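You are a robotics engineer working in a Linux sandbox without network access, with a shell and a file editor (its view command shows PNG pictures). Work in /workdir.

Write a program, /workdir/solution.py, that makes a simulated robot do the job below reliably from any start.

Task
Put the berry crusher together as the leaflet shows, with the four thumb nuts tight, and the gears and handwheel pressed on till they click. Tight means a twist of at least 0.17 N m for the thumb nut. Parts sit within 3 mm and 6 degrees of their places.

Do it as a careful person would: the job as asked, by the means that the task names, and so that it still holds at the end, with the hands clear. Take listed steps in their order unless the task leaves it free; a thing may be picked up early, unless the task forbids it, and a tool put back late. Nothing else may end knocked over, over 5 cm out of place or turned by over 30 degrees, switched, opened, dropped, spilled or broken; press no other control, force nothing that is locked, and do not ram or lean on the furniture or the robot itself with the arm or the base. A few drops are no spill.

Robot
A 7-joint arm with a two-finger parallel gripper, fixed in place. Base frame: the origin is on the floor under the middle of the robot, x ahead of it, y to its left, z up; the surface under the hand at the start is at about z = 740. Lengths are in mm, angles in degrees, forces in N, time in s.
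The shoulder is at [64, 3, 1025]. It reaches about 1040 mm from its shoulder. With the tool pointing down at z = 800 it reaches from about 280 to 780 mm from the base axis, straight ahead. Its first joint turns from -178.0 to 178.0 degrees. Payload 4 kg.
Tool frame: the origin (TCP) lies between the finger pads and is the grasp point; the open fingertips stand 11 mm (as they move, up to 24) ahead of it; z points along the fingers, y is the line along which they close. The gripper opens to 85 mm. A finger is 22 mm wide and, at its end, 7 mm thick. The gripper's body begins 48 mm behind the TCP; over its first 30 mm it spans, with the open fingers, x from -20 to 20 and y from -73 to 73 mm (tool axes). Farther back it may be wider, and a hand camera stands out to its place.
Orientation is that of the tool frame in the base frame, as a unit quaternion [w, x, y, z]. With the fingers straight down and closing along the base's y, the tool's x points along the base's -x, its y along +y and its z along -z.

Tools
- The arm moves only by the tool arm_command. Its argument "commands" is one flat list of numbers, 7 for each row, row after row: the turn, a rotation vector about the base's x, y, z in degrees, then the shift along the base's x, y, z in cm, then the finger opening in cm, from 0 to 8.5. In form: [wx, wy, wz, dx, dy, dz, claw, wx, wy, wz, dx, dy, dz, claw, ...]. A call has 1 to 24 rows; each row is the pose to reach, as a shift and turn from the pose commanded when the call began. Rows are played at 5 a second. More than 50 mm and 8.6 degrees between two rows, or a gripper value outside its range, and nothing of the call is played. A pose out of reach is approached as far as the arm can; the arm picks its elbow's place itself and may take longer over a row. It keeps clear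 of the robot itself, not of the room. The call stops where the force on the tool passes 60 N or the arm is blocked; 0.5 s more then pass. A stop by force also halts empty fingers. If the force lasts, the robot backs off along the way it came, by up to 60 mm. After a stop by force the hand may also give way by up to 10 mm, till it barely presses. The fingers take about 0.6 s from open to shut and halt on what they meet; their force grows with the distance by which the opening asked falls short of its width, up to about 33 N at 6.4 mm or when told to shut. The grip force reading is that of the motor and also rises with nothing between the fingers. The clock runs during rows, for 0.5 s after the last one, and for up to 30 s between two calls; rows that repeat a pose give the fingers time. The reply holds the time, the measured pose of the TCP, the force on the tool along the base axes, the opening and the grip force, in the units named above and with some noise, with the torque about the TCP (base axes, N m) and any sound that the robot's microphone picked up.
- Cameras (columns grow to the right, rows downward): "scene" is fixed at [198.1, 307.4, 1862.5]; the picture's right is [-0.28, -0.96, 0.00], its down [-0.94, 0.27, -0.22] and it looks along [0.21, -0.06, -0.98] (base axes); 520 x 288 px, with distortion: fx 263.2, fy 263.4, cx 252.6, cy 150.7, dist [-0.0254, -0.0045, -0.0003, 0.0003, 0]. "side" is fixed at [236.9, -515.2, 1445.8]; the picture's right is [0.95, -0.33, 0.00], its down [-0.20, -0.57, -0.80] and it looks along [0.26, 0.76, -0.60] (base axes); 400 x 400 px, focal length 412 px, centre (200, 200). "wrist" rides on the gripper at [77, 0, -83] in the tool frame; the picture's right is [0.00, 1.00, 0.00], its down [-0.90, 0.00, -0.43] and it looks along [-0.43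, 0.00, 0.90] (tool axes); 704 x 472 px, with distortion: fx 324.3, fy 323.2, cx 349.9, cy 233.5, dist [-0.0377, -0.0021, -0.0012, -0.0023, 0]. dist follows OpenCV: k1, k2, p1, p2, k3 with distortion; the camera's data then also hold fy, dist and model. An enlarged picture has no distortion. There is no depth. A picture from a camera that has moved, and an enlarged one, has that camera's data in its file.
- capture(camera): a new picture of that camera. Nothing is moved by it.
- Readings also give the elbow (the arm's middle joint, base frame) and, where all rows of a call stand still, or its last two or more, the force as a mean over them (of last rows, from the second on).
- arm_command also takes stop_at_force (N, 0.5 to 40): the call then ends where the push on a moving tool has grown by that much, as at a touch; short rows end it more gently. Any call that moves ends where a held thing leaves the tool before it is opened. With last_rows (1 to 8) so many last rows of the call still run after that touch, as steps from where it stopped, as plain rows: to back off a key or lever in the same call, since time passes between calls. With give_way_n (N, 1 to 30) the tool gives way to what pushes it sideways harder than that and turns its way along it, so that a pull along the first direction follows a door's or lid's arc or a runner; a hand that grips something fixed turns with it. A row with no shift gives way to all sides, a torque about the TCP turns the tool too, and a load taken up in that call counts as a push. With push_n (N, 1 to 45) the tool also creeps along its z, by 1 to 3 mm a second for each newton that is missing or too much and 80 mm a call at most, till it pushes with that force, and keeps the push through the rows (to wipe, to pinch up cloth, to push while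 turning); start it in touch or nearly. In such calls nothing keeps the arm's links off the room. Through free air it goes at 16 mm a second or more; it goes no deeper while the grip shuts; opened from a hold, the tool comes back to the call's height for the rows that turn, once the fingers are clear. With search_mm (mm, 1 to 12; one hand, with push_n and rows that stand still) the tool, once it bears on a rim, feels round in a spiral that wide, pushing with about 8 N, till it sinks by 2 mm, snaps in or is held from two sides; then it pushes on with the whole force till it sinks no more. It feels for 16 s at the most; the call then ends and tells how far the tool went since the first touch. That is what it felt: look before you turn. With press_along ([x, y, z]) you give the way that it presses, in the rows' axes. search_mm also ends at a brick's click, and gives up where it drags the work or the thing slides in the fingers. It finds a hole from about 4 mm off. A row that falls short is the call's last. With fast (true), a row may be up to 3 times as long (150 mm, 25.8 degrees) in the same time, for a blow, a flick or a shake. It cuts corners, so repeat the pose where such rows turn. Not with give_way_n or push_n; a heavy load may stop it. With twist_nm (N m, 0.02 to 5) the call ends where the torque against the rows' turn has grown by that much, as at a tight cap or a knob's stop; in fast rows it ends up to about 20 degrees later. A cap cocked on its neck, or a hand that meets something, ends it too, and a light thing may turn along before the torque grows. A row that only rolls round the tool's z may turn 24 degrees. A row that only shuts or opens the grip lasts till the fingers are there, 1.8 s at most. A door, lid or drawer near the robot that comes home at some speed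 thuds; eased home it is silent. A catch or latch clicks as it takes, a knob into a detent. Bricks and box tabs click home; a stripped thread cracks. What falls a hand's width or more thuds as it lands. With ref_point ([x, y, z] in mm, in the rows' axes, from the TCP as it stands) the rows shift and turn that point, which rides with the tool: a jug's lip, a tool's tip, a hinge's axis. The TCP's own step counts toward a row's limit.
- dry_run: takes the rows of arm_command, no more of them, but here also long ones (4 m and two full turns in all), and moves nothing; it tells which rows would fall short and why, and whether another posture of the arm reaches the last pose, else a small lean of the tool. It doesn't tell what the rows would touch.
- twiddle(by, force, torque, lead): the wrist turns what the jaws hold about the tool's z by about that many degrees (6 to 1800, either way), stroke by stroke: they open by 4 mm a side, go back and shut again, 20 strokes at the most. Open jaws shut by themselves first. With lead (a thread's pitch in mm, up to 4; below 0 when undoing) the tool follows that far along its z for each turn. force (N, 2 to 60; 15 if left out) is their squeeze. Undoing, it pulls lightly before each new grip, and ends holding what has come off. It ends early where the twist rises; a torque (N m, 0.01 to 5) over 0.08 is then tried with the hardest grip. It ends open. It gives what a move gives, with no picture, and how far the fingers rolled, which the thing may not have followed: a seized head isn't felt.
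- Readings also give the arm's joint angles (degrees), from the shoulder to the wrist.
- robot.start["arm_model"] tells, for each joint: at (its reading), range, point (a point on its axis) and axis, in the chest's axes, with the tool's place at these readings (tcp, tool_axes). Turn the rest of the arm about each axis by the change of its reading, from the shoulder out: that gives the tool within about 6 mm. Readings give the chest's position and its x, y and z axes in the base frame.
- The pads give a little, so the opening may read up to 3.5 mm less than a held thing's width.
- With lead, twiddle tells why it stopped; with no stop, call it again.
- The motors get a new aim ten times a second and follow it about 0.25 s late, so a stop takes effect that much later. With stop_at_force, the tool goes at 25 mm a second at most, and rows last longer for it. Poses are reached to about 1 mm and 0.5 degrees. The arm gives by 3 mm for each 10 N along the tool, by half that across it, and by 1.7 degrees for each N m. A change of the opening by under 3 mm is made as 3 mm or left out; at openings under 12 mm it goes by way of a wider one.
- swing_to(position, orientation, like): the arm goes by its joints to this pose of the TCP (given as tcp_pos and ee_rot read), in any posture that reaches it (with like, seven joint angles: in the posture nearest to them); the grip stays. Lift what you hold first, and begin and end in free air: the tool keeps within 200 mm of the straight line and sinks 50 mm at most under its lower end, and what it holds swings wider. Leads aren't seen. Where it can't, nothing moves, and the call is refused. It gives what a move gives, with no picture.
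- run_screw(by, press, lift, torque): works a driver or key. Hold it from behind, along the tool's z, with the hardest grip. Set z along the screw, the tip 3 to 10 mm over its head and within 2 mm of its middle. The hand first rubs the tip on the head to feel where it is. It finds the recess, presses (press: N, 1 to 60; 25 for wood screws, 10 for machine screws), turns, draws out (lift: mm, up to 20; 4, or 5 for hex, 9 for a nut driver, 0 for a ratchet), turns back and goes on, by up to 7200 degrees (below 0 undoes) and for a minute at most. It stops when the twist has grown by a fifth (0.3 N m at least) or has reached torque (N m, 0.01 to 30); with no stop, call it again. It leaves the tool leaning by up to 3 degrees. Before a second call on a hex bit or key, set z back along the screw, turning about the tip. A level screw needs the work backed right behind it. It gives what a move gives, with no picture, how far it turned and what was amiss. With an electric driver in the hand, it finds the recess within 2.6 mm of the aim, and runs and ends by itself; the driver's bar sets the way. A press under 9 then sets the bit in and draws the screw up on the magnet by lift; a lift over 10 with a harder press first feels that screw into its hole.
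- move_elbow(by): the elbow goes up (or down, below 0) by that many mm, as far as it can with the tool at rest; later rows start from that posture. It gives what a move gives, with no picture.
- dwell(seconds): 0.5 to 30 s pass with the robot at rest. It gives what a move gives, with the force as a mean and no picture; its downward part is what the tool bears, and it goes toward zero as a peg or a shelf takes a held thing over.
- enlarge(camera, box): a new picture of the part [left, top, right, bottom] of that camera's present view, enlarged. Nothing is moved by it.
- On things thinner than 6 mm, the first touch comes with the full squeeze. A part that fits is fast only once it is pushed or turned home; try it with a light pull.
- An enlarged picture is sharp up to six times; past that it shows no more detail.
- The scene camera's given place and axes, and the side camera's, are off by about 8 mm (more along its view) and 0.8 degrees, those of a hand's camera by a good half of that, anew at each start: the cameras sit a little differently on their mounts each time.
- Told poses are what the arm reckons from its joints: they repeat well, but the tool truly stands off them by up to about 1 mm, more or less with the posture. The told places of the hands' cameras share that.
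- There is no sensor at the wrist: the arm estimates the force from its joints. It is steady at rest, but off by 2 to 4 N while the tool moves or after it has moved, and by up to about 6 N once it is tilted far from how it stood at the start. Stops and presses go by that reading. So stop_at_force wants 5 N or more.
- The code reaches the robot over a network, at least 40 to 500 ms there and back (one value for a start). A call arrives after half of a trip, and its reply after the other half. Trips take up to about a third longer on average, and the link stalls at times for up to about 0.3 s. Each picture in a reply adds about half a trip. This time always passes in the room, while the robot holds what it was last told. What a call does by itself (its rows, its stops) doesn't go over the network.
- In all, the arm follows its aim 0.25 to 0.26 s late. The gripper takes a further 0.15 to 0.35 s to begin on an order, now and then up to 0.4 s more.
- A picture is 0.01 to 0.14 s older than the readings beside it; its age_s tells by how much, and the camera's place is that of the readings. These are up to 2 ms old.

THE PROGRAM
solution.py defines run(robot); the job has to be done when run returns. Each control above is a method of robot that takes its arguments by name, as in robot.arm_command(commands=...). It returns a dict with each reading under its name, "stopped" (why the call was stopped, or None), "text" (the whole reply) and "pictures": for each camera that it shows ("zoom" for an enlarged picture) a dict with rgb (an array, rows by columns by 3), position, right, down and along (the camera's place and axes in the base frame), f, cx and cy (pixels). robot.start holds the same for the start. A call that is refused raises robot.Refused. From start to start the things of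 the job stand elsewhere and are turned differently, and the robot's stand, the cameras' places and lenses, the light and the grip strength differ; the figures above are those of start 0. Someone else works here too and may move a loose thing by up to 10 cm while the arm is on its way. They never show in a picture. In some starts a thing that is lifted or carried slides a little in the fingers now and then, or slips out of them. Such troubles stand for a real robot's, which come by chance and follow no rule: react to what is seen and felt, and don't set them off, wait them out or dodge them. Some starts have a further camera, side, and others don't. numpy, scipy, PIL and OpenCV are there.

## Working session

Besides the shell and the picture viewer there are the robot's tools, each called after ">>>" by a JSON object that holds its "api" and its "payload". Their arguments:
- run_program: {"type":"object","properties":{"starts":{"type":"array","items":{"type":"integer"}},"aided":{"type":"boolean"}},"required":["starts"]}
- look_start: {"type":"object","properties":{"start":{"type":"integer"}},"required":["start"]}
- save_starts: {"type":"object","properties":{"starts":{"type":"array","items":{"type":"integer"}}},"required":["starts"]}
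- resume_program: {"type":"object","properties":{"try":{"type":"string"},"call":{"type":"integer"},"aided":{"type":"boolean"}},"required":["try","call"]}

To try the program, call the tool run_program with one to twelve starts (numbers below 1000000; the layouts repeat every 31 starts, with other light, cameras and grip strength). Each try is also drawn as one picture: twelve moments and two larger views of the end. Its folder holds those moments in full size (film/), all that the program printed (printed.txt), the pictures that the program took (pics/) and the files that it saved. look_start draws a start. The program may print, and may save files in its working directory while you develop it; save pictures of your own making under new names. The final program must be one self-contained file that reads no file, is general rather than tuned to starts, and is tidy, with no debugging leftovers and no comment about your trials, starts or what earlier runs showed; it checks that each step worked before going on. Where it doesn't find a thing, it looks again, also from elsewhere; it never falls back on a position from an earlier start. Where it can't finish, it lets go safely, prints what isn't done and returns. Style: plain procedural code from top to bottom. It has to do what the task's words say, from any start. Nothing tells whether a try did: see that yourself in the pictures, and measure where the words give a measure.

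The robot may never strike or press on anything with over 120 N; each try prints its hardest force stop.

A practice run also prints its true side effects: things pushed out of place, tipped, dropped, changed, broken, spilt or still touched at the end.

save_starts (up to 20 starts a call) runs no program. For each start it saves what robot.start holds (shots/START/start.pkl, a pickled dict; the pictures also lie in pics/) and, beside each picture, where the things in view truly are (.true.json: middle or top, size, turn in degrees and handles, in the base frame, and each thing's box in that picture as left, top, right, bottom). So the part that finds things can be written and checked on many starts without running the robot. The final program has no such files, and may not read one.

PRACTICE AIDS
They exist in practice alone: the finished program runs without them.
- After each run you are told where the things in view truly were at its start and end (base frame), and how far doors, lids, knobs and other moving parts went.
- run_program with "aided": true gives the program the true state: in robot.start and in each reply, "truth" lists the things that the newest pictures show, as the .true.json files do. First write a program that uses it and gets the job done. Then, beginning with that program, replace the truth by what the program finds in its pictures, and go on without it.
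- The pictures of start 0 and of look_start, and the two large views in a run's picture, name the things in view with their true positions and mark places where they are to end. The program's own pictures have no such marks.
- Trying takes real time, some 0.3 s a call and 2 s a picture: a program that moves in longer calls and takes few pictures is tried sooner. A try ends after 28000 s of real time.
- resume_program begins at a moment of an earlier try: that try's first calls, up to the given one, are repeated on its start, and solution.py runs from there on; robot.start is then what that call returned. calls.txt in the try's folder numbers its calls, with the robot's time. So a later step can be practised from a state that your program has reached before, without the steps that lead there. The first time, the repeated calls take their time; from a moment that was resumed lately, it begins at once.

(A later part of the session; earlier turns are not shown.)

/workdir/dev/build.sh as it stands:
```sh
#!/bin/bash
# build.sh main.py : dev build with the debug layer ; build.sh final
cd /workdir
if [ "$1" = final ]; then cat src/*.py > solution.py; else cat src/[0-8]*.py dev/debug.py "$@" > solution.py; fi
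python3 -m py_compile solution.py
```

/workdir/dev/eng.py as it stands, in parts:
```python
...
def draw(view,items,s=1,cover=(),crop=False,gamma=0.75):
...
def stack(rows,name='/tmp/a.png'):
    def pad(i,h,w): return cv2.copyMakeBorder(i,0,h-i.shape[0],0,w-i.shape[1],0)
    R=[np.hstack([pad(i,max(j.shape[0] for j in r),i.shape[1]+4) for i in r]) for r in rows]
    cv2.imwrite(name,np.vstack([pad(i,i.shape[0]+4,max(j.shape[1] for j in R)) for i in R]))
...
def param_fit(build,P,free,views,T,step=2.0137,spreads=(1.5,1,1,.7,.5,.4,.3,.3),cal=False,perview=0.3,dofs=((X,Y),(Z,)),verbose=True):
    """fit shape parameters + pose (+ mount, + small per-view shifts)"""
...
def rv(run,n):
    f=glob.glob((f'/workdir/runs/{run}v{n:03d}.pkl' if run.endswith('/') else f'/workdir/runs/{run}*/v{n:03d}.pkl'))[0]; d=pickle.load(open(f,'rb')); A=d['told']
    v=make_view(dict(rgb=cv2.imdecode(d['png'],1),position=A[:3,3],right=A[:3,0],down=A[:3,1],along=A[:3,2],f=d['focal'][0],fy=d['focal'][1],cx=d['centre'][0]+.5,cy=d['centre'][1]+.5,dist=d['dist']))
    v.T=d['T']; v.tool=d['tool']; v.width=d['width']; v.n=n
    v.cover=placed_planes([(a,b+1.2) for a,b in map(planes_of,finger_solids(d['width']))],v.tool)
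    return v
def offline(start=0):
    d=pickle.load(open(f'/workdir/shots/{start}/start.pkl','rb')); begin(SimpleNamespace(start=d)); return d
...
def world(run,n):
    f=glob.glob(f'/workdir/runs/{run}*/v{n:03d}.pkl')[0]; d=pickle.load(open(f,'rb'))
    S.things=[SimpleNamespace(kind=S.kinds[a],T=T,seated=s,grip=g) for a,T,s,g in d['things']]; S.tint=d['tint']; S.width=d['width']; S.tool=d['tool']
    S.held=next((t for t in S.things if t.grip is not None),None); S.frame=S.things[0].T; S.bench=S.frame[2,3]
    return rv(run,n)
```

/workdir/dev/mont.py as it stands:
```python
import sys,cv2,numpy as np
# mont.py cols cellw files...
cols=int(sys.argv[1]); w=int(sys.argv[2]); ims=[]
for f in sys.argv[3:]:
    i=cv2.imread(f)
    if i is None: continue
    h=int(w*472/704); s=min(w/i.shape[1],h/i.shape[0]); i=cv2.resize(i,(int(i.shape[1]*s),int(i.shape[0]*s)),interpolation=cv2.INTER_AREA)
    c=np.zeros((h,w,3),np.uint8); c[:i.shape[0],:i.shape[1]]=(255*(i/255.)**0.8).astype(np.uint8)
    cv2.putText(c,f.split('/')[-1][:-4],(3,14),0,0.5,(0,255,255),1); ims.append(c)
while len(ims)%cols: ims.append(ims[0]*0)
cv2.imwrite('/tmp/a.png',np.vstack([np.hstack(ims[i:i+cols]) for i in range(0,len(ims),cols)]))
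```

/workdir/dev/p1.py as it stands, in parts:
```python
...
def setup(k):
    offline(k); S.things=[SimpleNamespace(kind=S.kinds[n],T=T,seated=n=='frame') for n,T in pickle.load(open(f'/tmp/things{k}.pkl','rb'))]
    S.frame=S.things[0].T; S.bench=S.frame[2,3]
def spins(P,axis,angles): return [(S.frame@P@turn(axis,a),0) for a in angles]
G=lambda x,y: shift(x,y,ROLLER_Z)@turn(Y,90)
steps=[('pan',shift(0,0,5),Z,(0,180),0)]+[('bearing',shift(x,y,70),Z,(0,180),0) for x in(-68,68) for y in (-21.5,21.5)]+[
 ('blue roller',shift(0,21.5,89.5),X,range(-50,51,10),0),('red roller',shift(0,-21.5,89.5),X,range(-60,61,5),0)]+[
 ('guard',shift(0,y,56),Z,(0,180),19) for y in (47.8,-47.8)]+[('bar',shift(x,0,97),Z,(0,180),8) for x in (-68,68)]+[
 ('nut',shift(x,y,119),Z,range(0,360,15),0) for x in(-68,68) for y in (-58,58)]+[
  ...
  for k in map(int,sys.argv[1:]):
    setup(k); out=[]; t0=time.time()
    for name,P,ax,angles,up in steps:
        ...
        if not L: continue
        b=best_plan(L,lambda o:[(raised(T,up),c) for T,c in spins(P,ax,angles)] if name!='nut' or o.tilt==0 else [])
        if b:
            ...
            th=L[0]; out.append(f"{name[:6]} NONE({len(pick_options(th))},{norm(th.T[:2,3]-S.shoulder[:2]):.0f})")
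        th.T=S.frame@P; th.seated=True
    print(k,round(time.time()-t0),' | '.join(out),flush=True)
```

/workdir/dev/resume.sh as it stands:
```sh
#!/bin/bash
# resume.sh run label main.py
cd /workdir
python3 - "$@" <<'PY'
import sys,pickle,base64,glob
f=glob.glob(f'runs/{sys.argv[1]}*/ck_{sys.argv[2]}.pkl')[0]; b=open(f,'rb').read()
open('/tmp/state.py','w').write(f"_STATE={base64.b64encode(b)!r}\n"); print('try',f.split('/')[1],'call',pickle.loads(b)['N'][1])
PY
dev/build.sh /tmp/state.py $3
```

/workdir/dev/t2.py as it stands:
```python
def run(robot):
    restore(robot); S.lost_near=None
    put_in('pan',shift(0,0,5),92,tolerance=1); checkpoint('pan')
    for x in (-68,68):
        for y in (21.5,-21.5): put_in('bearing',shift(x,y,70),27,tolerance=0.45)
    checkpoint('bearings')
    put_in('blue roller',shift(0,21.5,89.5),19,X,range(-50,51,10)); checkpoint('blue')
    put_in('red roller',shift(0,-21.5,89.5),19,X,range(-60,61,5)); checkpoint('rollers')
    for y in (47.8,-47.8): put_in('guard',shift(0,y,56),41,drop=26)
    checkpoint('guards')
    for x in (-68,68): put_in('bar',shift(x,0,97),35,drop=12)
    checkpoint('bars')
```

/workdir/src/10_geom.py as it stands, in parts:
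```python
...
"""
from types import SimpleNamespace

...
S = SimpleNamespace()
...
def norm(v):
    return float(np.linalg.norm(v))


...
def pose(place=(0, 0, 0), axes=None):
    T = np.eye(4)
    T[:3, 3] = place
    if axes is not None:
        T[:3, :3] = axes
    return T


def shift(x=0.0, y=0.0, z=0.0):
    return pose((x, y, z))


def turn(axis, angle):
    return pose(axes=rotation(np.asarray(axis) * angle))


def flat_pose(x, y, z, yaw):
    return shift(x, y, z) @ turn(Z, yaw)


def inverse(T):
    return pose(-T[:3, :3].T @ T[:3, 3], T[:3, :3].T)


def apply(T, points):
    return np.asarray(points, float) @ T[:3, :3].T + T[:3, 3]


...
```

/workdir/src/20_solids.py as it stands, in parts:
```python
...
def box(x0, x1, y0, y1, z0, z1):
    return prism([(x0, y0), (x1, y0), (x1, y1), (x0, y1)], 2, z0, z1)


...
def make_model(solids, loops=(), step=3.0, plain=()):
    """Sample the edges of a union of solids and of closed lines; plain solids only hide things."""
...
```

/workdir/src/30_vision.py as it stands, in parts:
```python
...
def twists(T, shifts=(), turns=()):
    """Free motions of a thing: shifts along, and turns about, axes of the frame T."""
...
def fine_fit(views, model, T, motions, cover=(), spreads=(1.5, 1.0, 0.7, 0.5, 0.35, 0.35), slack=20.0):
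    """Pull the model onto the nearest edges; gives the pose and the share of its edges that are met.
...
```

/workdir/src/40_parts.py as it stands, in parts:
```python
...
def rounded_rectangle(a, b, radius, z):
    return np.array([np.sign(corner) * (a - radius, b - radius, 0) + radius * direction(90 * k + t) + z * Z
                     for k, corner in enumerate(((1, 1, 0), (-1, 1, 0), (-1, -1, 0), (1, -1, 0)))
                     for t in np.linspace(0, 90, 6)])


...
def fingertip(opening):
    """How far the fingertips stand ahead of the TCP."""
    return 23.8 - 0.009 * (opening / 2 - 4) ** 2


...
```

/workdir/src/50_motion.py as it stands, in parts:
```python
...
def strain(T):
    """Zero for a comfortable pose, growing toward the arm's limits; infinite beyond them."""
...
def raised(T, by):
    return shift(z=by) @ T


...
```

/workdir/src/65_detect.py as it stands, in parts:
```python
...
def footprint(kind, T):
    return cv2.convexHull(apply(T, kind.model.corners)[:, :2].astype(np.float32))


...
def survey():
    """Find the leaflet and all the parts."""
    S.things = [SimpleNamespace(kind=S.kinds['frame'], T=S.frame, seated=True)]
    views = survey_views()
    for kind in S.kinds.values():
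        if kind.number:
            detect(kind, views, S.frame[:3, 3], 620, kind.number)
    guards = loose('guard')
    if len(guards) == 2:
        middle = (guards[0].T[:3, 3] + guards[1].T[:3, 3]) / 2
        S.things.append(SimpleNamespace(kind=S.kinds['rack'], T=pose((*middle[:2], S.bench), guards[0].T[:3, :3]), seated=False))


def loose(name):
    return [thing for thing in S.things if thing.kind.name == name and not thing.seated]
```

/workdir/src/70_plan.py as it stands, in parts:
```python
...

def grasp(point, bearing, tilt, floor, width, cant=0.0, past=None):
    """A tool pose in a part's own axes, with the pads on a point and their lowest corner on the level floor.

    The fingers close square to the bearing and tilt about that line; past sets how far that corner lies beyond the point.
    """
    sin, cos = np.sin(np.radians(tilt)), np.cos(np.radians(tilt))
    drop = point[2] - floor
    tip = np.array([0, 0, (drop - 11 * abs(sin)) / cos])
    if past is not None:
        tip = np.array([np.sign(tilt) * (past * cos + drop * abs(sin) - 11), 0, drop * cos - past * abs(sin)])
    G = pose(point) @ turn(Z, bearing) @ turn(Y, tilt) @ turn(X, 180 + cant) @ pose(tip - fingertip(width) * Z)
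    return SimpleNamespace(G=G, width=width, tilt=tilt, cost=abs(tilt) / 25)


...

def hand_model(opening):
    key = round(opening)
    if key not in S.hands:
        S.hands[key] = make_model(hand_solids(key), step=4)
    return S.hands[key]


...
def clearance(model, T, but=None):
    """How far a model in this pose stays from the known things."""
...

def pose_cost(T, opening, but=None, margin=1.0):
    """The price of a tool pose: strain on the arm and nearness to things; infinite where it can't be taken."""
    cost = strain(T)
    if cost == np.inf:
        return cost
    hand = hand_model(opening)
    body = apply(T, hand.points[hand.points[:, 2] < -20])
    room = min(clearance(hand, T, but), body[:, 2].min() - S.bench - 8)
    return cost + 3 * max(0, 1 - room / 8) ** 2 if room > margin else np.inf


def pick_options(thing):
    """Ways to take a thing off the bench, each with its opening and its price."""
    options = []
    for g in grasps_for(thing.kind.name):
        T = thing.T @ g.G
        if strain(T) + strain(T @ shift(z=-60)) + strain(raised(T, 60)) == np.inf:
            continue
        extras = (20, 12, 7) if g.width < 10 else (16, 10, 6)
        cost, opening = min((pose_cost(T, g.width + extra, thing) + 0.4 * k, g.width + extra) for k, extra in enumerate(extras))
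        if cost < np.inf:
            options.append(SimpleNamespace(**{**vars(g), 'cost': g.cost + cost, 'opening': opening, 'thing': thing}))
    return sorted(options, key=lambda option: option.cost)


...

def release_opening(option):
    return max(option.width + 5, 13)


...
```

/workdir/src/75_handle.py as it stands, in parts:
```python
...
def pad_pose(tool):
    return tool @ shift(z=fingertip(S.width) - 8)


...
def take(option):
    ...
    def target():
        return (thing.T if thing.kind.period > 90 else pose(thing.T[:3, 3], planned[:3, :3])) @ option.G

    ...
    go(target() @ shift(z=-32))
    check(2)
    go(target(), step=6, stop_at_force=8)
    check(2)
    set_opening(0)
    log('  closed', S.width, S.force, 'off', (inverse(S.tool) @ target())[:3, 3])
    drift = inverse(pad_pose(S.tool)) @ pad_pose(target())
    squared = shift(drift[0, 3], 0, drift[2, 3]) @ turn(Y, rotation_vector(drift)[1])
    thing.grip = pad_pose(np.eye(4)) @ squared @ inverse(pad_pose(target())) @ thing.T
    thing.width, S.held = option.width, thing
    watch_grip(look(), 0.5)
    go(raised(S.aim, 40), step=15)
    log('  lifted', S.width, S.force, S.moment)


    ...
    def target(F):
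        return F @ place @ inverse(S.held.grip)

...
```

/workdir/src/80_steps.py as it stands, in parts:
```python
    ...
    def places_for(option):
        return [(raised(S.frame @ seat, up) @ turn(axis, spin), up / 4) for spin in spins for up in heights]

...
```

```bash
cd /workdir; python3 - <<'EOF'
p='/workdir/src/70_plan.py'; s=open(p).read()
a=s.index("def grasp("); b=s.index("def hand_model")
s=s[:a]+'''def grasp(point, bearing, tilt, floor, width, cost=0.0, cant=0.0, tipping=0.0, past=None):
    """A tool pose in a part's own axes, with the pads on a point and their lowest corner on the level floor.

    The fingers close square to the bearing and tilt about that line; past sets how far that corner lies beyond the point.
    They come in the pose pick and hold in the pose G, which differ where their closing tips the part.
    """
    sin, cos = np.sin(np.radians(tilt)), np.cos(np.radians(tilt))
    drop = point[2] - floor
    tip = np.array([0, 0, (drop - 11 * abs(sin)) / cos])
    if past is not None:
        tip = np.array([np.sign(tilt) * (past * cos + drop * abs(sin) - 11), 0, drop * cos - past * abs(sin)])
    G, pick = (pose(point) @ turn(Z, bearing) @ turn(X, lean) @ turn(Y, tilt) @ turn(X, 180) @ pose(tip - fingertip(width) * Z)
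               for lean in (cant, cant + tipping))
    return SimpleNamespace(G=G, pick=pick, width=width, tilt=tilt, cost=cost + abs(tilt) / 25 + abs(tipping) / 6)


def wall_grasps(half_x, half_y, top, taper):
    """Grasps on the four thin walls of an open box."""
    grasps = []
    for side, across, along in ((0, half_y, half_x), (180, half_y, half_x), (90, half_x, half_y), (270, half_x, half_y)):
        for offset, flip, tipping in product((0, -0.3, 0.3, -0.6, 0.6), (1, -1), (0, 8, 16, 24)):
            point = apply(turn(Z, side), (offset * along, across, top - 6))
            grasps += [grasp(point, side + 90 - 90 * flip, tilt, top - 19, 1.5, 8 * abs(offset), -flip * taper, -flip * tipping)
                       for tilt in (0, -8, 8, -16, 16, -25, 25, -35, 35)]
    return grasps


def grasps_for(name):
    tilts = (0, -8, 8, -16, 16, -24, 24, -32, 32, -40, 40)
    if name == 'pan':
        return wall_grasps(51.6, 68.4, 40, 3.9)
    if name == 'hopper':
        return wall_grasps(72, 65, 88, 0)
    if name == 'bearing':
        return [grasp((0, 0, 15), b, t, floor, width, floor / 4 - 1)
                for b, width in ((90, 20.8), (270, 20.8), (0, 36), (180, 36)) for t in tilts for floor in (4, 7.5)]
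    if name == 'bar':
        return [grasp((0, y, 10), b, t, floor, 19.6, floor / 4 - 0.75 + abs(y) / 6)
                for b in (90, 270) for t in tilts for floor in (3, 7) for y in (0, -12, 12, -30, 30)]
    if name == 'guard':
        return [grasp((0, 0, 35), b, t, 28, 5.8, abs(t) / 10 + abs(tipping), tipping=tipping)
                for b in (0, 180) for t in tilts for tipping in (0, -5, 5, -10, 10)]
    if name == 'nut':
        return [grasp((0, 0, 13), b, t, floor, 25.1, floor / 4 - 1) for b in range(0, 360, 15) for t in tilts[:9] for floor in (4, 7)]
    if 'roller' in name:
        return [grasp((6, 0, 0), b, t, -10, 39, abs(t) / 12) for b in (0, 180) for t in tilts]
    floor, width = (7.5, 23.4) if name == 'wheel' else (12.8, 24)
    return [grasp((0, 0, 18), b, t, floor, width, past=4.5 if t else None)
            for b in range(0, 360, 15) for t in (0, -15, 15, -22, 22, -30, 30, -38, 38)]


'''+s[b:]
a=s.index("def pick_options"); b=s.index("def release_opening")
s=s[:a]+'''def pick_options(things):
    """Ways to take one of these things off the bench, each with its opening and its price, the cheapest first."""
    queue = []
    for thing in things:
        for g in grasps_for(thing.kind.name):
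            T = thing.T @ g.pick
            cost = g.cost + max(strain(T), strain(T @ shift(z=-70)), strain(raised(T, 50)))
            if cost < np.inf:
                queue.append((cost, len(queue), SimpleNamespace(**vars(g), thing=thing, opening=None)))
    heapq.heapify(queue)
    while queue:
        cost, order, option = heapq.heappop(queue)
        if option.opening:
            yield cost, option
            continue
        T = option.thing.T @ option.pick
        for rank, extra in enumerate((20, 13, 9) if option.width < 10 else (16, 10, 6)):
            price = crowding(T, option.width + extra, option.thing) + 0.4 * rank
            if price < np.inf:
                heapq.heappush(queue, (cost + price, order + rank / 3, SimpleNamespace(**{**vars(option), 'opening': option.width + extra})))
            if price < 0.4 * rank + 0.4:
                break


def best_plan(things, places_for):
    """The cheapest pair of a pick and a place to let go; places_for(option) lists part poses with their prices."""
    best, least = None, 25.0
    for cost, option in pick_options(things):
        if cost > least - 1.5:
            break
        places = [(price + max(strain(place @ option.G), strain(raised(place @ option.G, 50))), place)
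                  for place, price in places_for(option)]
        for price, place in sorted(places, key=lambda entry: entry[0]):
            if cost + price < least:
                total = cost + price + crowding(place @ option.G, release_opening(option), option.thing)
                if total < least:
                    best, least = (option, place), total
    return best


def free_spots(thing):
    """Places on the bench, well within reach, where a thing would stand clear of all others; the best first."""
    others = [footprint(other.kind, other.T) for other in S.things if other is not thing]
    size = np.linalg.norm(thing.kind.model.corners[:, :2], axis=1).max()
    spots = []
    for x, y in product(range(-450, 451, 25), repeat=2):
        spot = tuple(apply(S.frame, (x, y, 0))[:2].tolist())
        radius = norm(spot - S.shoulder[:2])
        if 380 < radius < 640 and cv2.pointPolygonTest(S.used_bench, spot, True) > 0.6 * size:
            room = min(-cv2.pointPolygonTest(other, spot, True) for other in others) - size
            if room > 15:
                spots.append((-min(room, 70) + abs(radius - 520) / 8 + norm(spot - thing.T[:2, 3]) / 10, spot))
    return [spot for _, spot in sorted(spots)]


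def plan_aside(thing, places_for):
    """A pick and a free place on the bench from which a thing that is hard to take can go to its seat."""
    now = thing.T
    for spot in free_spots(thing)[:40:8]:
        places = []
        for yaw in range(0, 360, 45):
            thing.T = flat_pose(*spot, S.bench + thing.kind.rest, yaw)
            if best_plan([thing], places_for):
                places.append((thing.T, 0))
        thing.T = now
        plan = best_plan([thing], lambda option: places)
        if plan:
            return plan


'''+s[b:]
a=s.index("def pose_cost"); b=s.index("def pick_options")
s=s[:a]+'''def crowding(T, opening, but=None):
    """The price of the hand's nearness to things in a pose; infinite where it would touch."""
    hand = hand_model(opening)
    body = apply(T, hand.points[hand.points[:, 2] < -20])
    room = min(clearance(hand, T, but), body[:, 2].min() - S.bench - 8)
    return 3 * max(0, 1 - room / 6) ** 2 if room > 1 else np.inf


'''+s[b:]
open(p,'w').write(s)
p='/workdir/src/10_geom.py'; s=open(p).read()
s=s.replace("from types import","import heapq\nfrom itertools import product\nfrom types import")
open(p,'w').write(s)
p='/workdir/src/65_detect.py'; s=open(p).read()
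s=s.replace("    guards = loose('guard')\n","    S.used_bench = cv2.convexHull(np.vstack([footprint(thing.kind, thing.T) for thing in S.things]))\n    guards = loose('guard')\n")
open(p,'w').write(s)
p='/workdir/src/75_handle.py'; s=open(p).read()
s=s.replace("planned[:3, :3])) @ option.G","planned[:3, :3])) @ option.pick")
s=s.replace("    thing.grip = pad_pose(np.eye(4)) @ squared @ inverse(pad_pose(target())) @ thing.T\n","    thing.grip = pad_pose(np.eye(4)) @ squared @ inverse(pad_pose(target() @ inverse(option.pick) @ option.G)) @ thing.T\n")
open(p,'w').write(s)
p='/workdir/dev/p1.py'; s=open(p).read()
a=s.index("        b=best_plan"); b=s.index("        th.T=S.frame@P")
s=s[:a]+'''        pf=lambda o:[(raised(T,u),c+u/4) for T,c in spins(P,ax,angles) for u in range(0,up+1,2)] if name!='nut' or o.tilt==0 else []
        t1=time.time(); b=best_plan(L,pf); pre=''; th=L[0]
        if not b:
            for th in L:
                b=plan_aside(th,pf)
                if b: pre=f'ASIDE(t{b[0].tilt},{norm(th.T[:2,3]-S.shoulder[:2]):.0f})'; th.T=b[1]; b=best_plan([th],pf); break
        if b:
            o,pl=b; th=o.thing; T=pl@o.G
            s=f"{name[:6]} {pre}t{o.tilt} c{o.cost:.1f}+{crowding(th.T@o.pick,o.opening,th):.1f}+{crowding(T,release_opening(o),th):.1f}"+(f" up{pl[2,3]-(S.frame@P)[2,3]:.0f}" if up else '')+(f" {time.time()-t1:.0f}s" if time.time()-t1>8 else '')
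            if pre or o.cost>0.05 or ALL: out.append(s)
        else:
            out.append(f"{name[:6]} NONE({len(list(pick_options([th])))},{norm(th.T[:2,3]-S.shoulder[:2]):.0f},{apply(inverse(S.frame),th.T[:3,3])[:2].round()})")
'''+s[b:]
s=s.replace("(0,180),19)","(0,180),26)").replace("(0,180),8)","(0,180),12)").replace("S.bench=S.frame[2,3]\n","S.bench=S.frame[2,3]\n    S.used_bench=cv2.convexHull(np.vstack([footprint(t.kind,t.T) for t in S.things]))\n")
s=s.replace("setup(k); out","ALL=k==0; setup(k); out")
open(p,'w').write(s)
EOF
export OMP_NUM_THREADS=1; (python3 dev/p1.py 0 1 2 3 4 5) & (python3 dev/p1.py 6 7 8 9 10 12); wait
```

```text
0 13 pan t0 c0.0+0.0+0.0 | bearin t0 c0.0+0.0+0.0 | bearin t0 c0.0+0.0+0.0 | bearin t0 c0.0+0.0+0.0 | bearin t-16 c0.6+0.0+0.0 | blue r t0 c0.0+0.0+0.0 | red ro t16 c2.0+0.0+0.0 | guard t0 c0.0+0.0+0.6 up24 | guard t0 c0.0+0.0+0.6 up24 | bar t0 c0.0+0.0+0.5 up10 | bar t-16 c0.6+0.0+0.1 up12 | nut t0 c0.0+0.0+0.1 | nut t0 c0.0+0.0+0.1 | nut t0 c0.0+0.0+0.1 | nut t0 c0.0+0.0+0.1 | blue g t-22 c0.9+0.0+0.0 | red ge t-15 c0.6+0.0+0.0 | wheel t22 c0.9+0.0+0.0 | hopper t0 c0.0+0.0+0.0
6 18 bearin t32 c1.3+0.0+0.0 | bearin t8 c1.2+1.9+0.0 | bar t0 c1.0+0.0+0.5 up6 | nut t0 c0.8+1.4+0.0 | hopper t-35 c1.4+0.0+0.0
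7 11 pan t0 c1.3+0.0+0.0 | bearin t8 c0.3+0.0+0.0 | bearin t16 c0.6+0.0+0.2 | red ro t-8 c1.0+0.0+0.0 | bar t-16 c1.6+0.1+0.2 up8 | hopper t25 c1.0+0.0+0.0
1 17 bearin ASIDE(t0,559)t0 c0.0+0.0+0.0 | red ro t16 c2.0+0.0+0.0 | bar t8 c1.3+0.3+0.1 up8 | nut ASIDE(t-24,803)t0 c0.0+0.0+0.1 | blue g t-22 c0.9+0.0+0.0 | red ge t-15 c0.6+0.0+0.2 | wheel t22 c0.9+0.0+0.0
8 14 red ro t16 c2.0+0.0+0.0 | bar t-8 c1.3+1.8+0.1 up8 | blue g t-22 c0.9+0.0+0.0 | red ge t-15 c0.6+0.0+0.0 | wheel t-22 c0.9+0.0+0.0
9 12 red ro t16 c2.0+0.0+0.0 | blue g t-22 c0.9+0.0+0.0 | red ge t-15 c0.6+0.0+0.2 | wheel t22 c0.9+0.0+0.0
2 30 bearin t-32 c1.3+0.0+0.5 | red ro t8 c1.0+0.0+0.0 | nut ASIDE(t8,608)t0 c0.0+0.0+0.1 12s | blue g t-22 c0.9+0.0+0.0 | red ge t22 c0.9+0.0+0.0 | wheel t-22 c0.9+0.0+0.0
10 12 bar t0 c1.0+0.2+0.5 up6 | blue g t-15 c0.6+0.0+0.0 | red ge t-15 c0.6+0.0+0.0 | wheel t-15 c0.6+0.0+0.0 | hopper t-16 c0.6+0.0+0.0
3 14 pan t8 c0.3+0.0+0.0 | bearin t8 c1.2+0.2+0.0 | blue g t-15 c0.6+0.0+0.0 | red ge t15 c0.6+0.0+0.0 | wheel t-15 c0.6+0.0+0.0
12 14 bearin ASIDE(t-16,764)t0 c0.0+0.0+0.0 | bar t-8 c0.3+0.0+0.1 up12 | blue g t-15 c0.6+0.0+0.0 | red ge t15 c0.6+0.0+0.0 | wheel t15 c0.6+0.0+0.0
4 19 bearin t8 c0.3+0.0+0.0 | red ro t8 c1.0+0.0+0.0 | bar t8 c1.3+0.0+0.1 up8 | nut t0 c0.8+0.7+0.0 | blue g t-22 c0.9+0.0+0.0 | red ge t-22 c0.9+0.0+0.0 | wheel t-22 c0.9+0.0+0.0
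5 73 bearin t-8 c0.3+0.0+0.0 | bar NONE(0,415,[ -10. -113.]) | nut ASIDE(t8,562)t0 c0.0+0.0+0.1 11s | blue g t-15 c0.6+0.0+0.0 | red ge t-15 c0.6+0.0+0.0 | wheel t-15 c0.6+0.0+0.0
```

```bash
cd /workdir; sed -i 's/restore(robot); S.lost_near=None/restore(robot); S.lost_near=None; S.used_bench=cv2.convexHull(np.vstack([footprint(t.kind,t.T) for t in S.things]))/' dev/t2.py; dev/resume.sh 008 survey dev/t2.py
```

```text
try 008_start0 call 42
```

>>> {"api": "resume_program", "payload": {"try": "008_start0", "call": 42}}

```text
start 0: the program crashed; ended at 109 s after 31 calls; force stops 0; side effects: crusher pan is still touched; picture: runs/010_start0/film.png
truly, at the start (base frame, mm): juice pan middle [533.0, 604.0, 760.0], turned -42.0 degrees; bronze bearing middle [369.0, 552.0, 753.0], turned 73.0 degrees; bronze bearing middle [358.0, 471.0, 753.0], turned -113.0 degrees; bronze bearing middle [302.0, 331.0, 753.0], turned 164.0 degrees; bronze bearing middle [246.0, 504.0, 753.0], turned 152.0 degrees; splash guard middle [114.0, 387.0, 764.0], turned -16.0 degrees; clamp bar middle [410.0, 116.0, 751.0], turned 47.0 degrees; splash guard middle [127.0, 431.0, 764.0], turned -16.0 degrees; clamp bar middle [438.0, 180.0, 751.0], turned -125.0 degrees; red roller middle [580.0, 13.0, 759.0], turned 34.0 degrees; blue roller middle [614.0, 126.0, 759.0], turned 40.0 degrees; hopper middle [335.0, 693.0, 784.0], turned -117.0 degrees; thumb nut middle [467.0, 21.0, 750.0], turned 47.0 degrees; thumb nut middle [288.0, 214.0, 750.0], turned 48.0 degrees; thumb nut middle [694.0, -99.0, 750.0], turned -7.0 degrees; thumb nut middle [558.0, -82.0, 750.0], turned -92.0 degrees
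truly, at the end (base frame, mm): juice pan middle [491.0, 314.0, 859.0], turned 136.0 degrees; bronze bearing middle [369.0, 552.0, 753.0], turned 73.0 degrees; bronze bearing middle [358.0, 471.0, 753.0], turned -113.0 degrees; bronze bearing middle [302.0, 331.0, 753.0], turned 164.0 degrees; bronze bearing middle [246.0, 504.0, 753.0], turned 152.0 degrees; splash guard middle [114.0, 387.0, 764.0], turned -16.0 degrees; clamp bar middle [410.0, 116.0, 751.0], turned 47.0 degrees; splash guard middle [127.0, 431.0, 764.0], turned -16.0 degrees; clamp bar middle [438.0, 180.0, 751.0], turned -125.0 degrees; red roller middle [580.0, 13.0, 759.0], turned 34.0 degrees; blue roller middle [614.0, 126.0, 759.0], turned 40.0 degrees; hopper middle [335.0, 693.0, 784.0], turned -117.0 degrees; thumb nut middle [467.0, 21.0, 750.0], turned 47.0 degrees; thumb nut middle [288.0, 214.0, 750.0], turned 48.0 degrees; thumb nut middle [694.0, -99.0, 750.0], turned -7.0 degrees; thumb nut middle [558.0, -82.0, 750.0], turned -92.0 degrees
  r = _umath_linalg.det(a, signature=signature)
Traceback (most recent call last):
  File "solution.py", line 1386, in run
    put_in('pan',shift(0,0,5),92,tolerance=1); checkpoint('pan')
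    ~~~~~~^^^^^^^^^^^^^^^^^^^^^^^^^^^^^^^^^^^
  File "solution.py", line 1321, in put_in
    advance(raised(aim, up))
    ~~~~~~~^^^^^^^^^^^^^^^^^
  File "solution.py", line 1258, in advance
    return play(line(S.aim, aim, step) + [aim], stop_at_force=force)
                ~~~~^^^^^^^^^^^^^^^^^^
  File "solution.py", line 525, in line
    offset, spin = end[:3, 3] - start[:3, 3], rotation_vector(end[:3, :3] @ start[:3, :3].T)
                                              ~~~~~~~~~~~~~~~^^^^^^^^^^^^^^^^^^^^^^^^^^^^^^^
  File "solution.py", line 40, in rotation_vector
    return Rotation.from_matrix(matrix[:3, :3]).as_rotvec(degrees=True)
           ~~~~~~~~~~~~~~~~~~~~^^^^^^^^^^^^^^^^
  File "scipy/spatial/transform/_rotation.pyx", line 1159, in scipy.spatial.transform._rotation.Rotation.from_matrix
numpy.linalg.LinAlgError: SVD did not converge
```

```bash
cd /workdir; cat runs/010_start0/log.txt | cut -c1-230; python3 dev/mont.py 3 560 runs/010_start0/s02[4-9].jpg
```

```text
PLAN pan 0 21.5 0.0 [[0.0, -0.07, -1.0], [-0.0, 69.13, 49.68]]
   view 20 call 46
  refit pan [3.21, 0.9, -0.14] 0.36 z -0.14 met 0.7
   view 21 call 48
  refit pan [1.29, -1.0, 0.0] -1.39 z -0.13 met 0.14
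TROUBLE the pan is not where it was
   view 22 call 52
   view 23 call 54
pan [-205.0, 301.0, 0.0] 139 0.84 False
pan [-221.0, 284.0, 0.0] 49 0.62 True
pan [-208.0, 345.0, 0.0] 139 0.41 True
pan [-225.0, 362.0, 0.0] 45 0.31 True
PLAN pan 0 21.5 1.33 [[0.0, -0.07, -1.0], [-0.0, 69.13, 49.68]]
   view 24 call 57
  refit pan [-1.04, -2.37, -0.57] 0.56 z -0.57 met 0.81
   view 25 call 59
  refit pan [1.9, 2.0, 1.5] 0.0 z 0.92 met 0.58
   view 26 call 61
  refit pan [-0.45, -0.91, -0.61] 0.66 z 0.32 met 0.63
  closed 2.9 [0.1, 0.6, 0.7] off [-0.45, -0.89, 0.96]
   view 27 call 63
  grip [0.1, 0.2, 0.1] [0.5, -1.1, 0.2] 0.48 | [-1.1, 0.3, -4.3] [0.3, -10.8, -0.1] 0.75 |
  lifted 2.9 [0.0, -1.0, -2.0] [0.17, -0.02, 0.0]
   view 28 call 67
  grip [0.1, -0.2, 0.1] [-0.2, 0.1, 0.4] 0.78 | [-3.8, -0.2, 9.6] [-0.2, 3.3, 0.3] 0.66 |
  frame [-0.45, -0.06, 0.07] -0.19 0.79
   view 29 call 69
  grip [-0.2, -0.1, -0.0] [-0.0, 0.1, -0.1] 0.76 | [6.1, -0.1, -5.8] [0.1, 13.5, 0.3] 0.76 |
  frame [-0.15, -0.05, 0.12] -0.04 0.74
    creep 10 [0.46, 0.27, 0.0]
    creep 7 [0.16, 0.27, 0.0]
    creep 3 [-0.24, -0.23, 0.0]
    creep 0 [-0.64, -0.43, 0.0]
```

View /tmp/a.png

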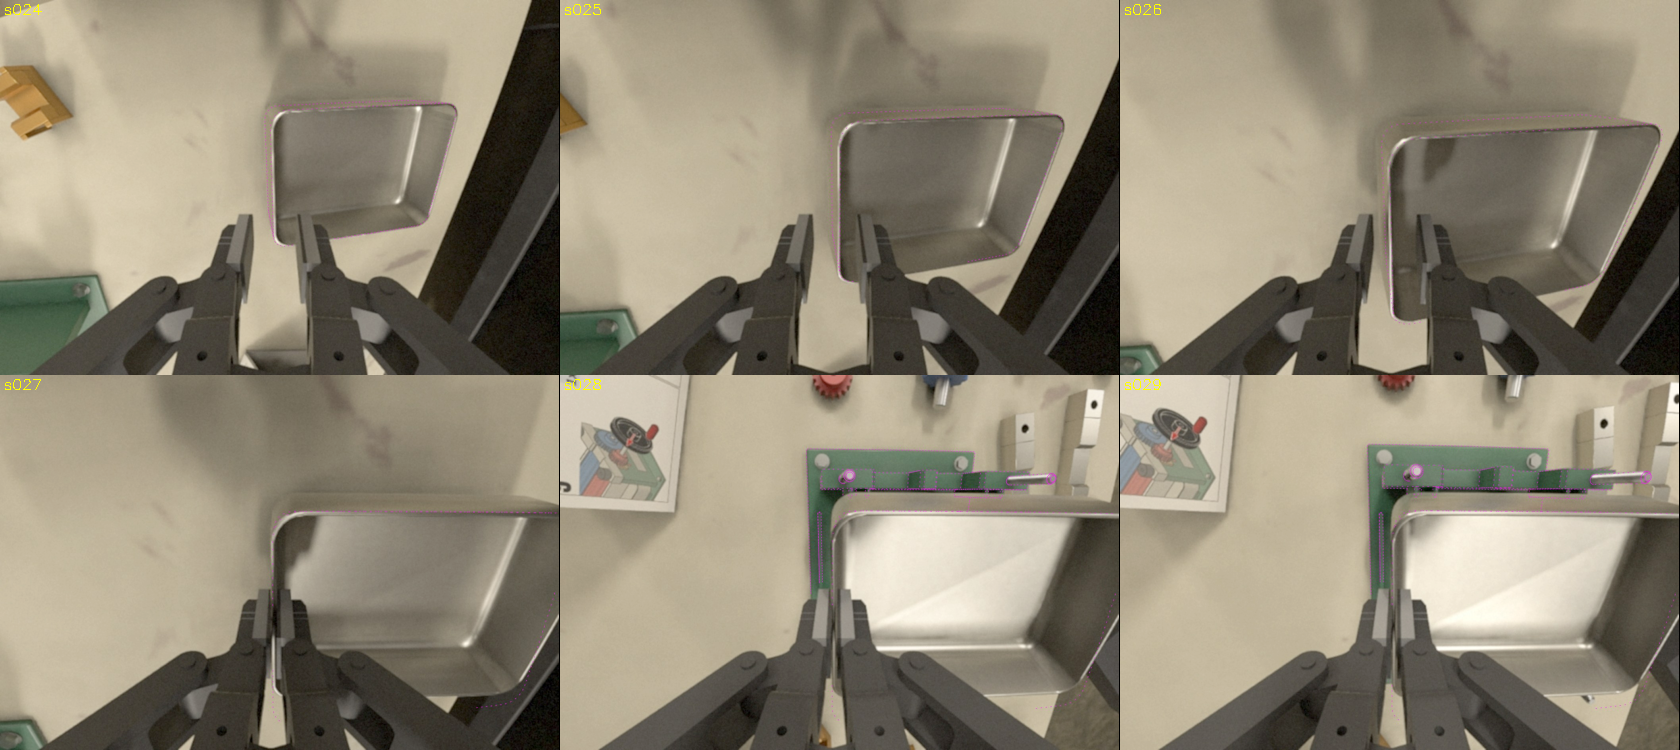

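```bash
cd /workdir; cat > dev/m_pan.py <<'EOF'
exec(open('dev/eng.py').read())
offline(0)
v=world('010',26); pan=[t for t in S.things if t.kind.name=='pan'][0]
V=[rv('010',n) for n in (22,23,24,25,26)]
def build(a,b,r,h,a0,b0,r0,t,z0):
    s=np.array([rounded_rectangle(a0,b0,r0,z0),rounded_rectangle(a,b,r,h)])
    return [s],[rounded_rectangle(a-t,b-t,r-t,h)]
P=dict(a=52.7,b=69.5,r=10.4,h=40,a0=49.8,b0=66.9,r0=10,t=1.5,z0=1.)
P,T,m,off=param_fit(build,P,['a','b','r','h','a0','b0','t'],V,pan.T,perview=0.1)
stack([[draw(V[4],[(m,T)],3)[300:1300,900:2100]]])
EOF
python3 dev/m_pan.py
```

```text
{'a': 52.26, 'b': 69.24, 'r': 13.13, 'h': 40.14, 'a0': 50.08, 'b0': 64.25, 't': 0.06}
pose [555.13 675.39 740.6 ] 139.82 met [0.86 0.91 0.93 0.71 0.81] cal [0. 0. 0. 0. 0. 0.] off sd [0.01 0.02 0.   0.23 0.13 0.07]
```

View /tmp/a.png

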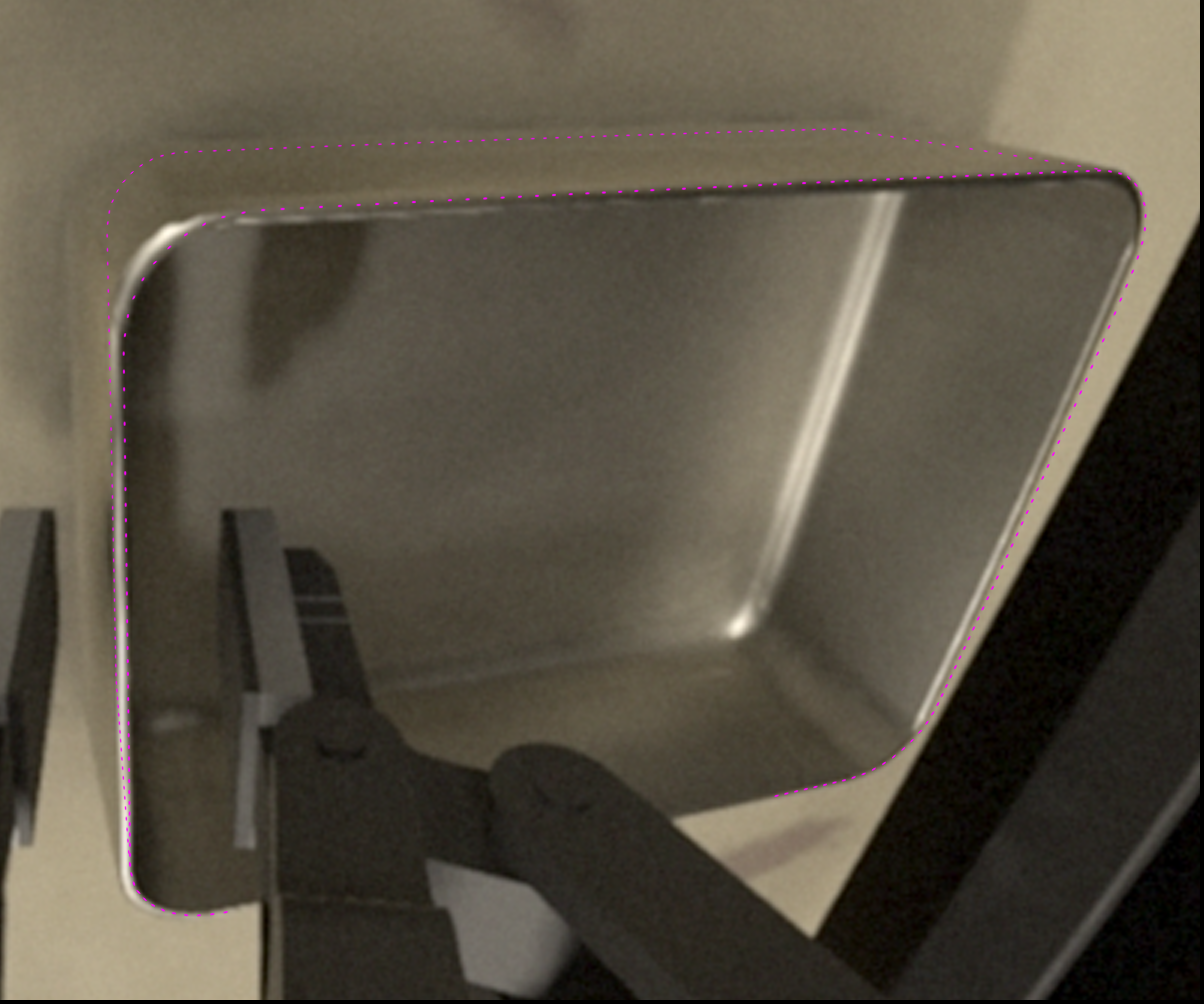

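```bash
cd /workdir; cat > dev/m_pan.py <<'EOF'
exec(open('dev/eng.py').read())
offline(0)
v=world('010',26); pan=[t for t in S.things if t.kind.name=='pan'][0]
V=[rv('010',n) for n in (22,23,24,25,26)]
def build(a,b,r,h,t,z0,f):
    s=np.array([rounded_rectangle(a,b,r,z0),rounded_rectangle(a,b,r,h-0.7)])
    s0=np.array([rounded_rectangle(a-f,b-f,r-f,0),rounded_rectangle(a,b,r,z0)])
    return [],[rounded_rectangle(a-t,b-t,r-t,h-0.7),s[1]]
P=dict(a=53,b=70,r=11,h=40,t=2.4,z0=4,f=4)
P,T,m,off=param_fit(build,P,['a','b','r','t'],V,pan.T,perview=0.1,spreads=(1,.7,.5,.4,.3,.3))
w=world('010',27); g=S.held.grip
w=rv('010',29); 
a,b,r=P['a'],P['b'],P['r']
m2=make_model([np.array([rounded_rectangle(a,b,r,4),rounded_rectangle(a,b,r,39.3)])],[rounded_rectangle(a-P['t'],b-P['t'],r-P['t'],39.3)])
Th=w.tool@g; pads=pad_pose(w.tool)
Th=pads@turn(X,-3.9*np.sign((inverse(pads)@Th)[1,3]))@inverse(pads)@Th
Th2,met=fine_fit([w],m2,Th,twists(pads,(X,Y,Z),(X,Y,Z)),spreads=(2,1.5,1,.7,.5,.4),slack=(1,1,1,3,2,2)); print(met,(inverse(pads)@Th2).round(3))
stack([[draw(V[4],[(m2,T)],2)[200:850,600:1408],draw(w,[(m2,Th2)],2)[200:850,600:1408]]])
EOF
python3 dev/m_pan.py
```

```text
Traceback (most recent call last):
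  File "/workdir/dev/m_pan.py", line 10, in <module>
    P,T,m,off=param_fit(build,P,['a','b','r','t'],V,pan.T,perview=0.1,spreads=(1,.7,.5,.4,.3,.3))
              ~~~~~~~~~^^^^^^^^^^^^^^^^^^^^^^^^^^^^^^^^^^^^^^^^^^^^^^^^^^^^^^^^^^^^^^^^^^^^^^^^^^
  File "<string>", line 34, in param_fit
  File "/workdir/src/20_solids.py", line 88, in make_model
    corners = np.vstack([s.reshape(-1, 3) for s in list(solids) + list(plain)])
ValueError: need at least one array to concatenate
```

View /tmp/a.png

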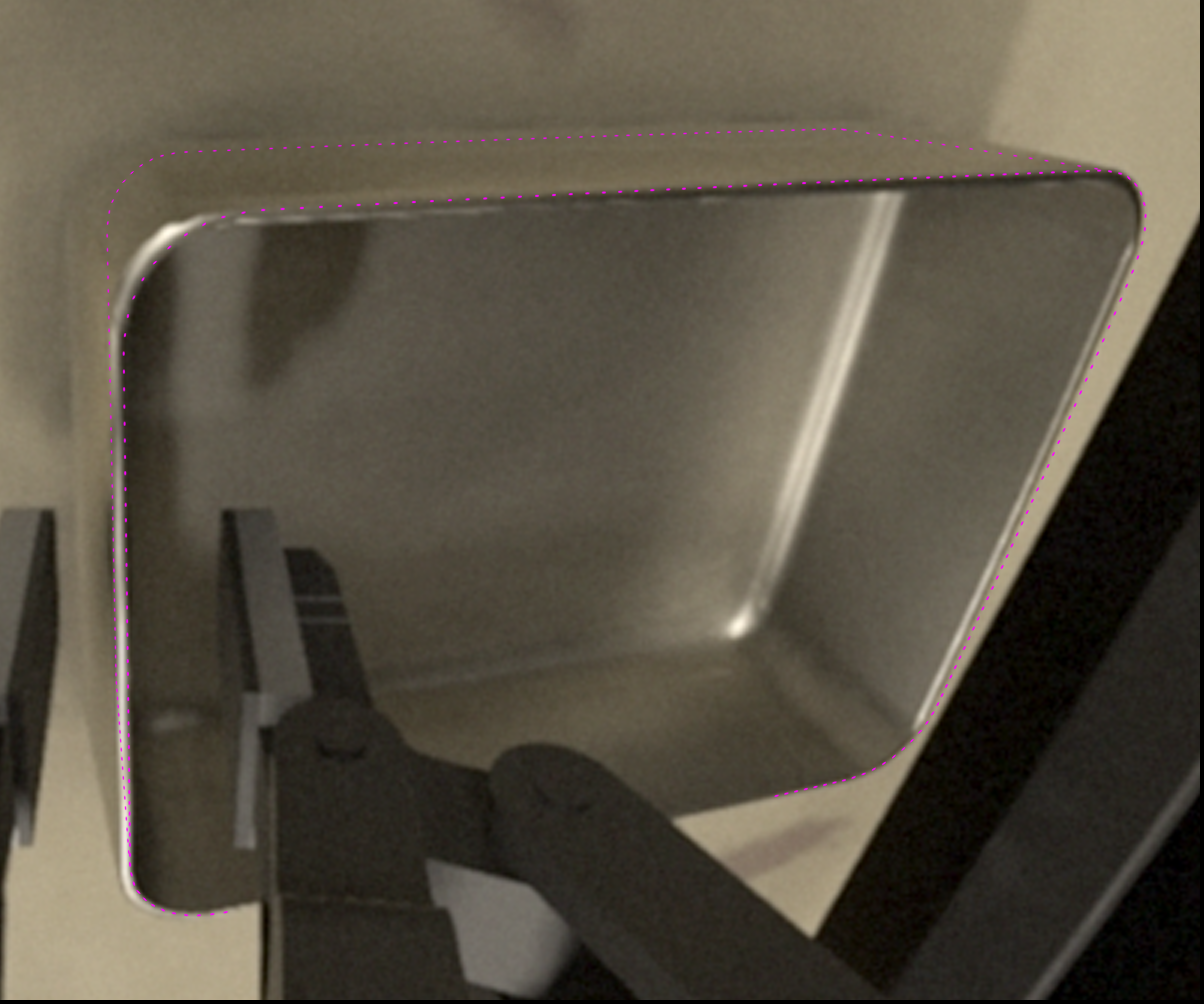

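```bash
cd /workdir; rm /tmp/a.png; sed -i 's/return \[\],\[rounded/return [box(0,.01,0,.01,0,.01)],[rounded/' dev/m_pan.py; sed -i 's/g=S.held.grip/g=S.held.grip; S.width=2.9/' dev/m_pan.py; python3 dev/m_pan.py
```

```text
{'a': 52.7, 'b': 70.09, 'r': 11.59, 't': 1.49}
pose [556.26 675.64 740.6 ] 139.81 met [0.62 0.66 0.68 0.49 0.64] cal [0. 0. 0. 0. 0. 0.] off sd [0.01 0.01 0.   0.09 0.1  0.02]
0.8609865470852018 [[ 1.    0.   -0.    0.45]
 [ 0.   -1.   -0.   68.32]
 [-0.    0.   -1.   30.42]
 [ 0.    0.    0.    1.  ]]
```

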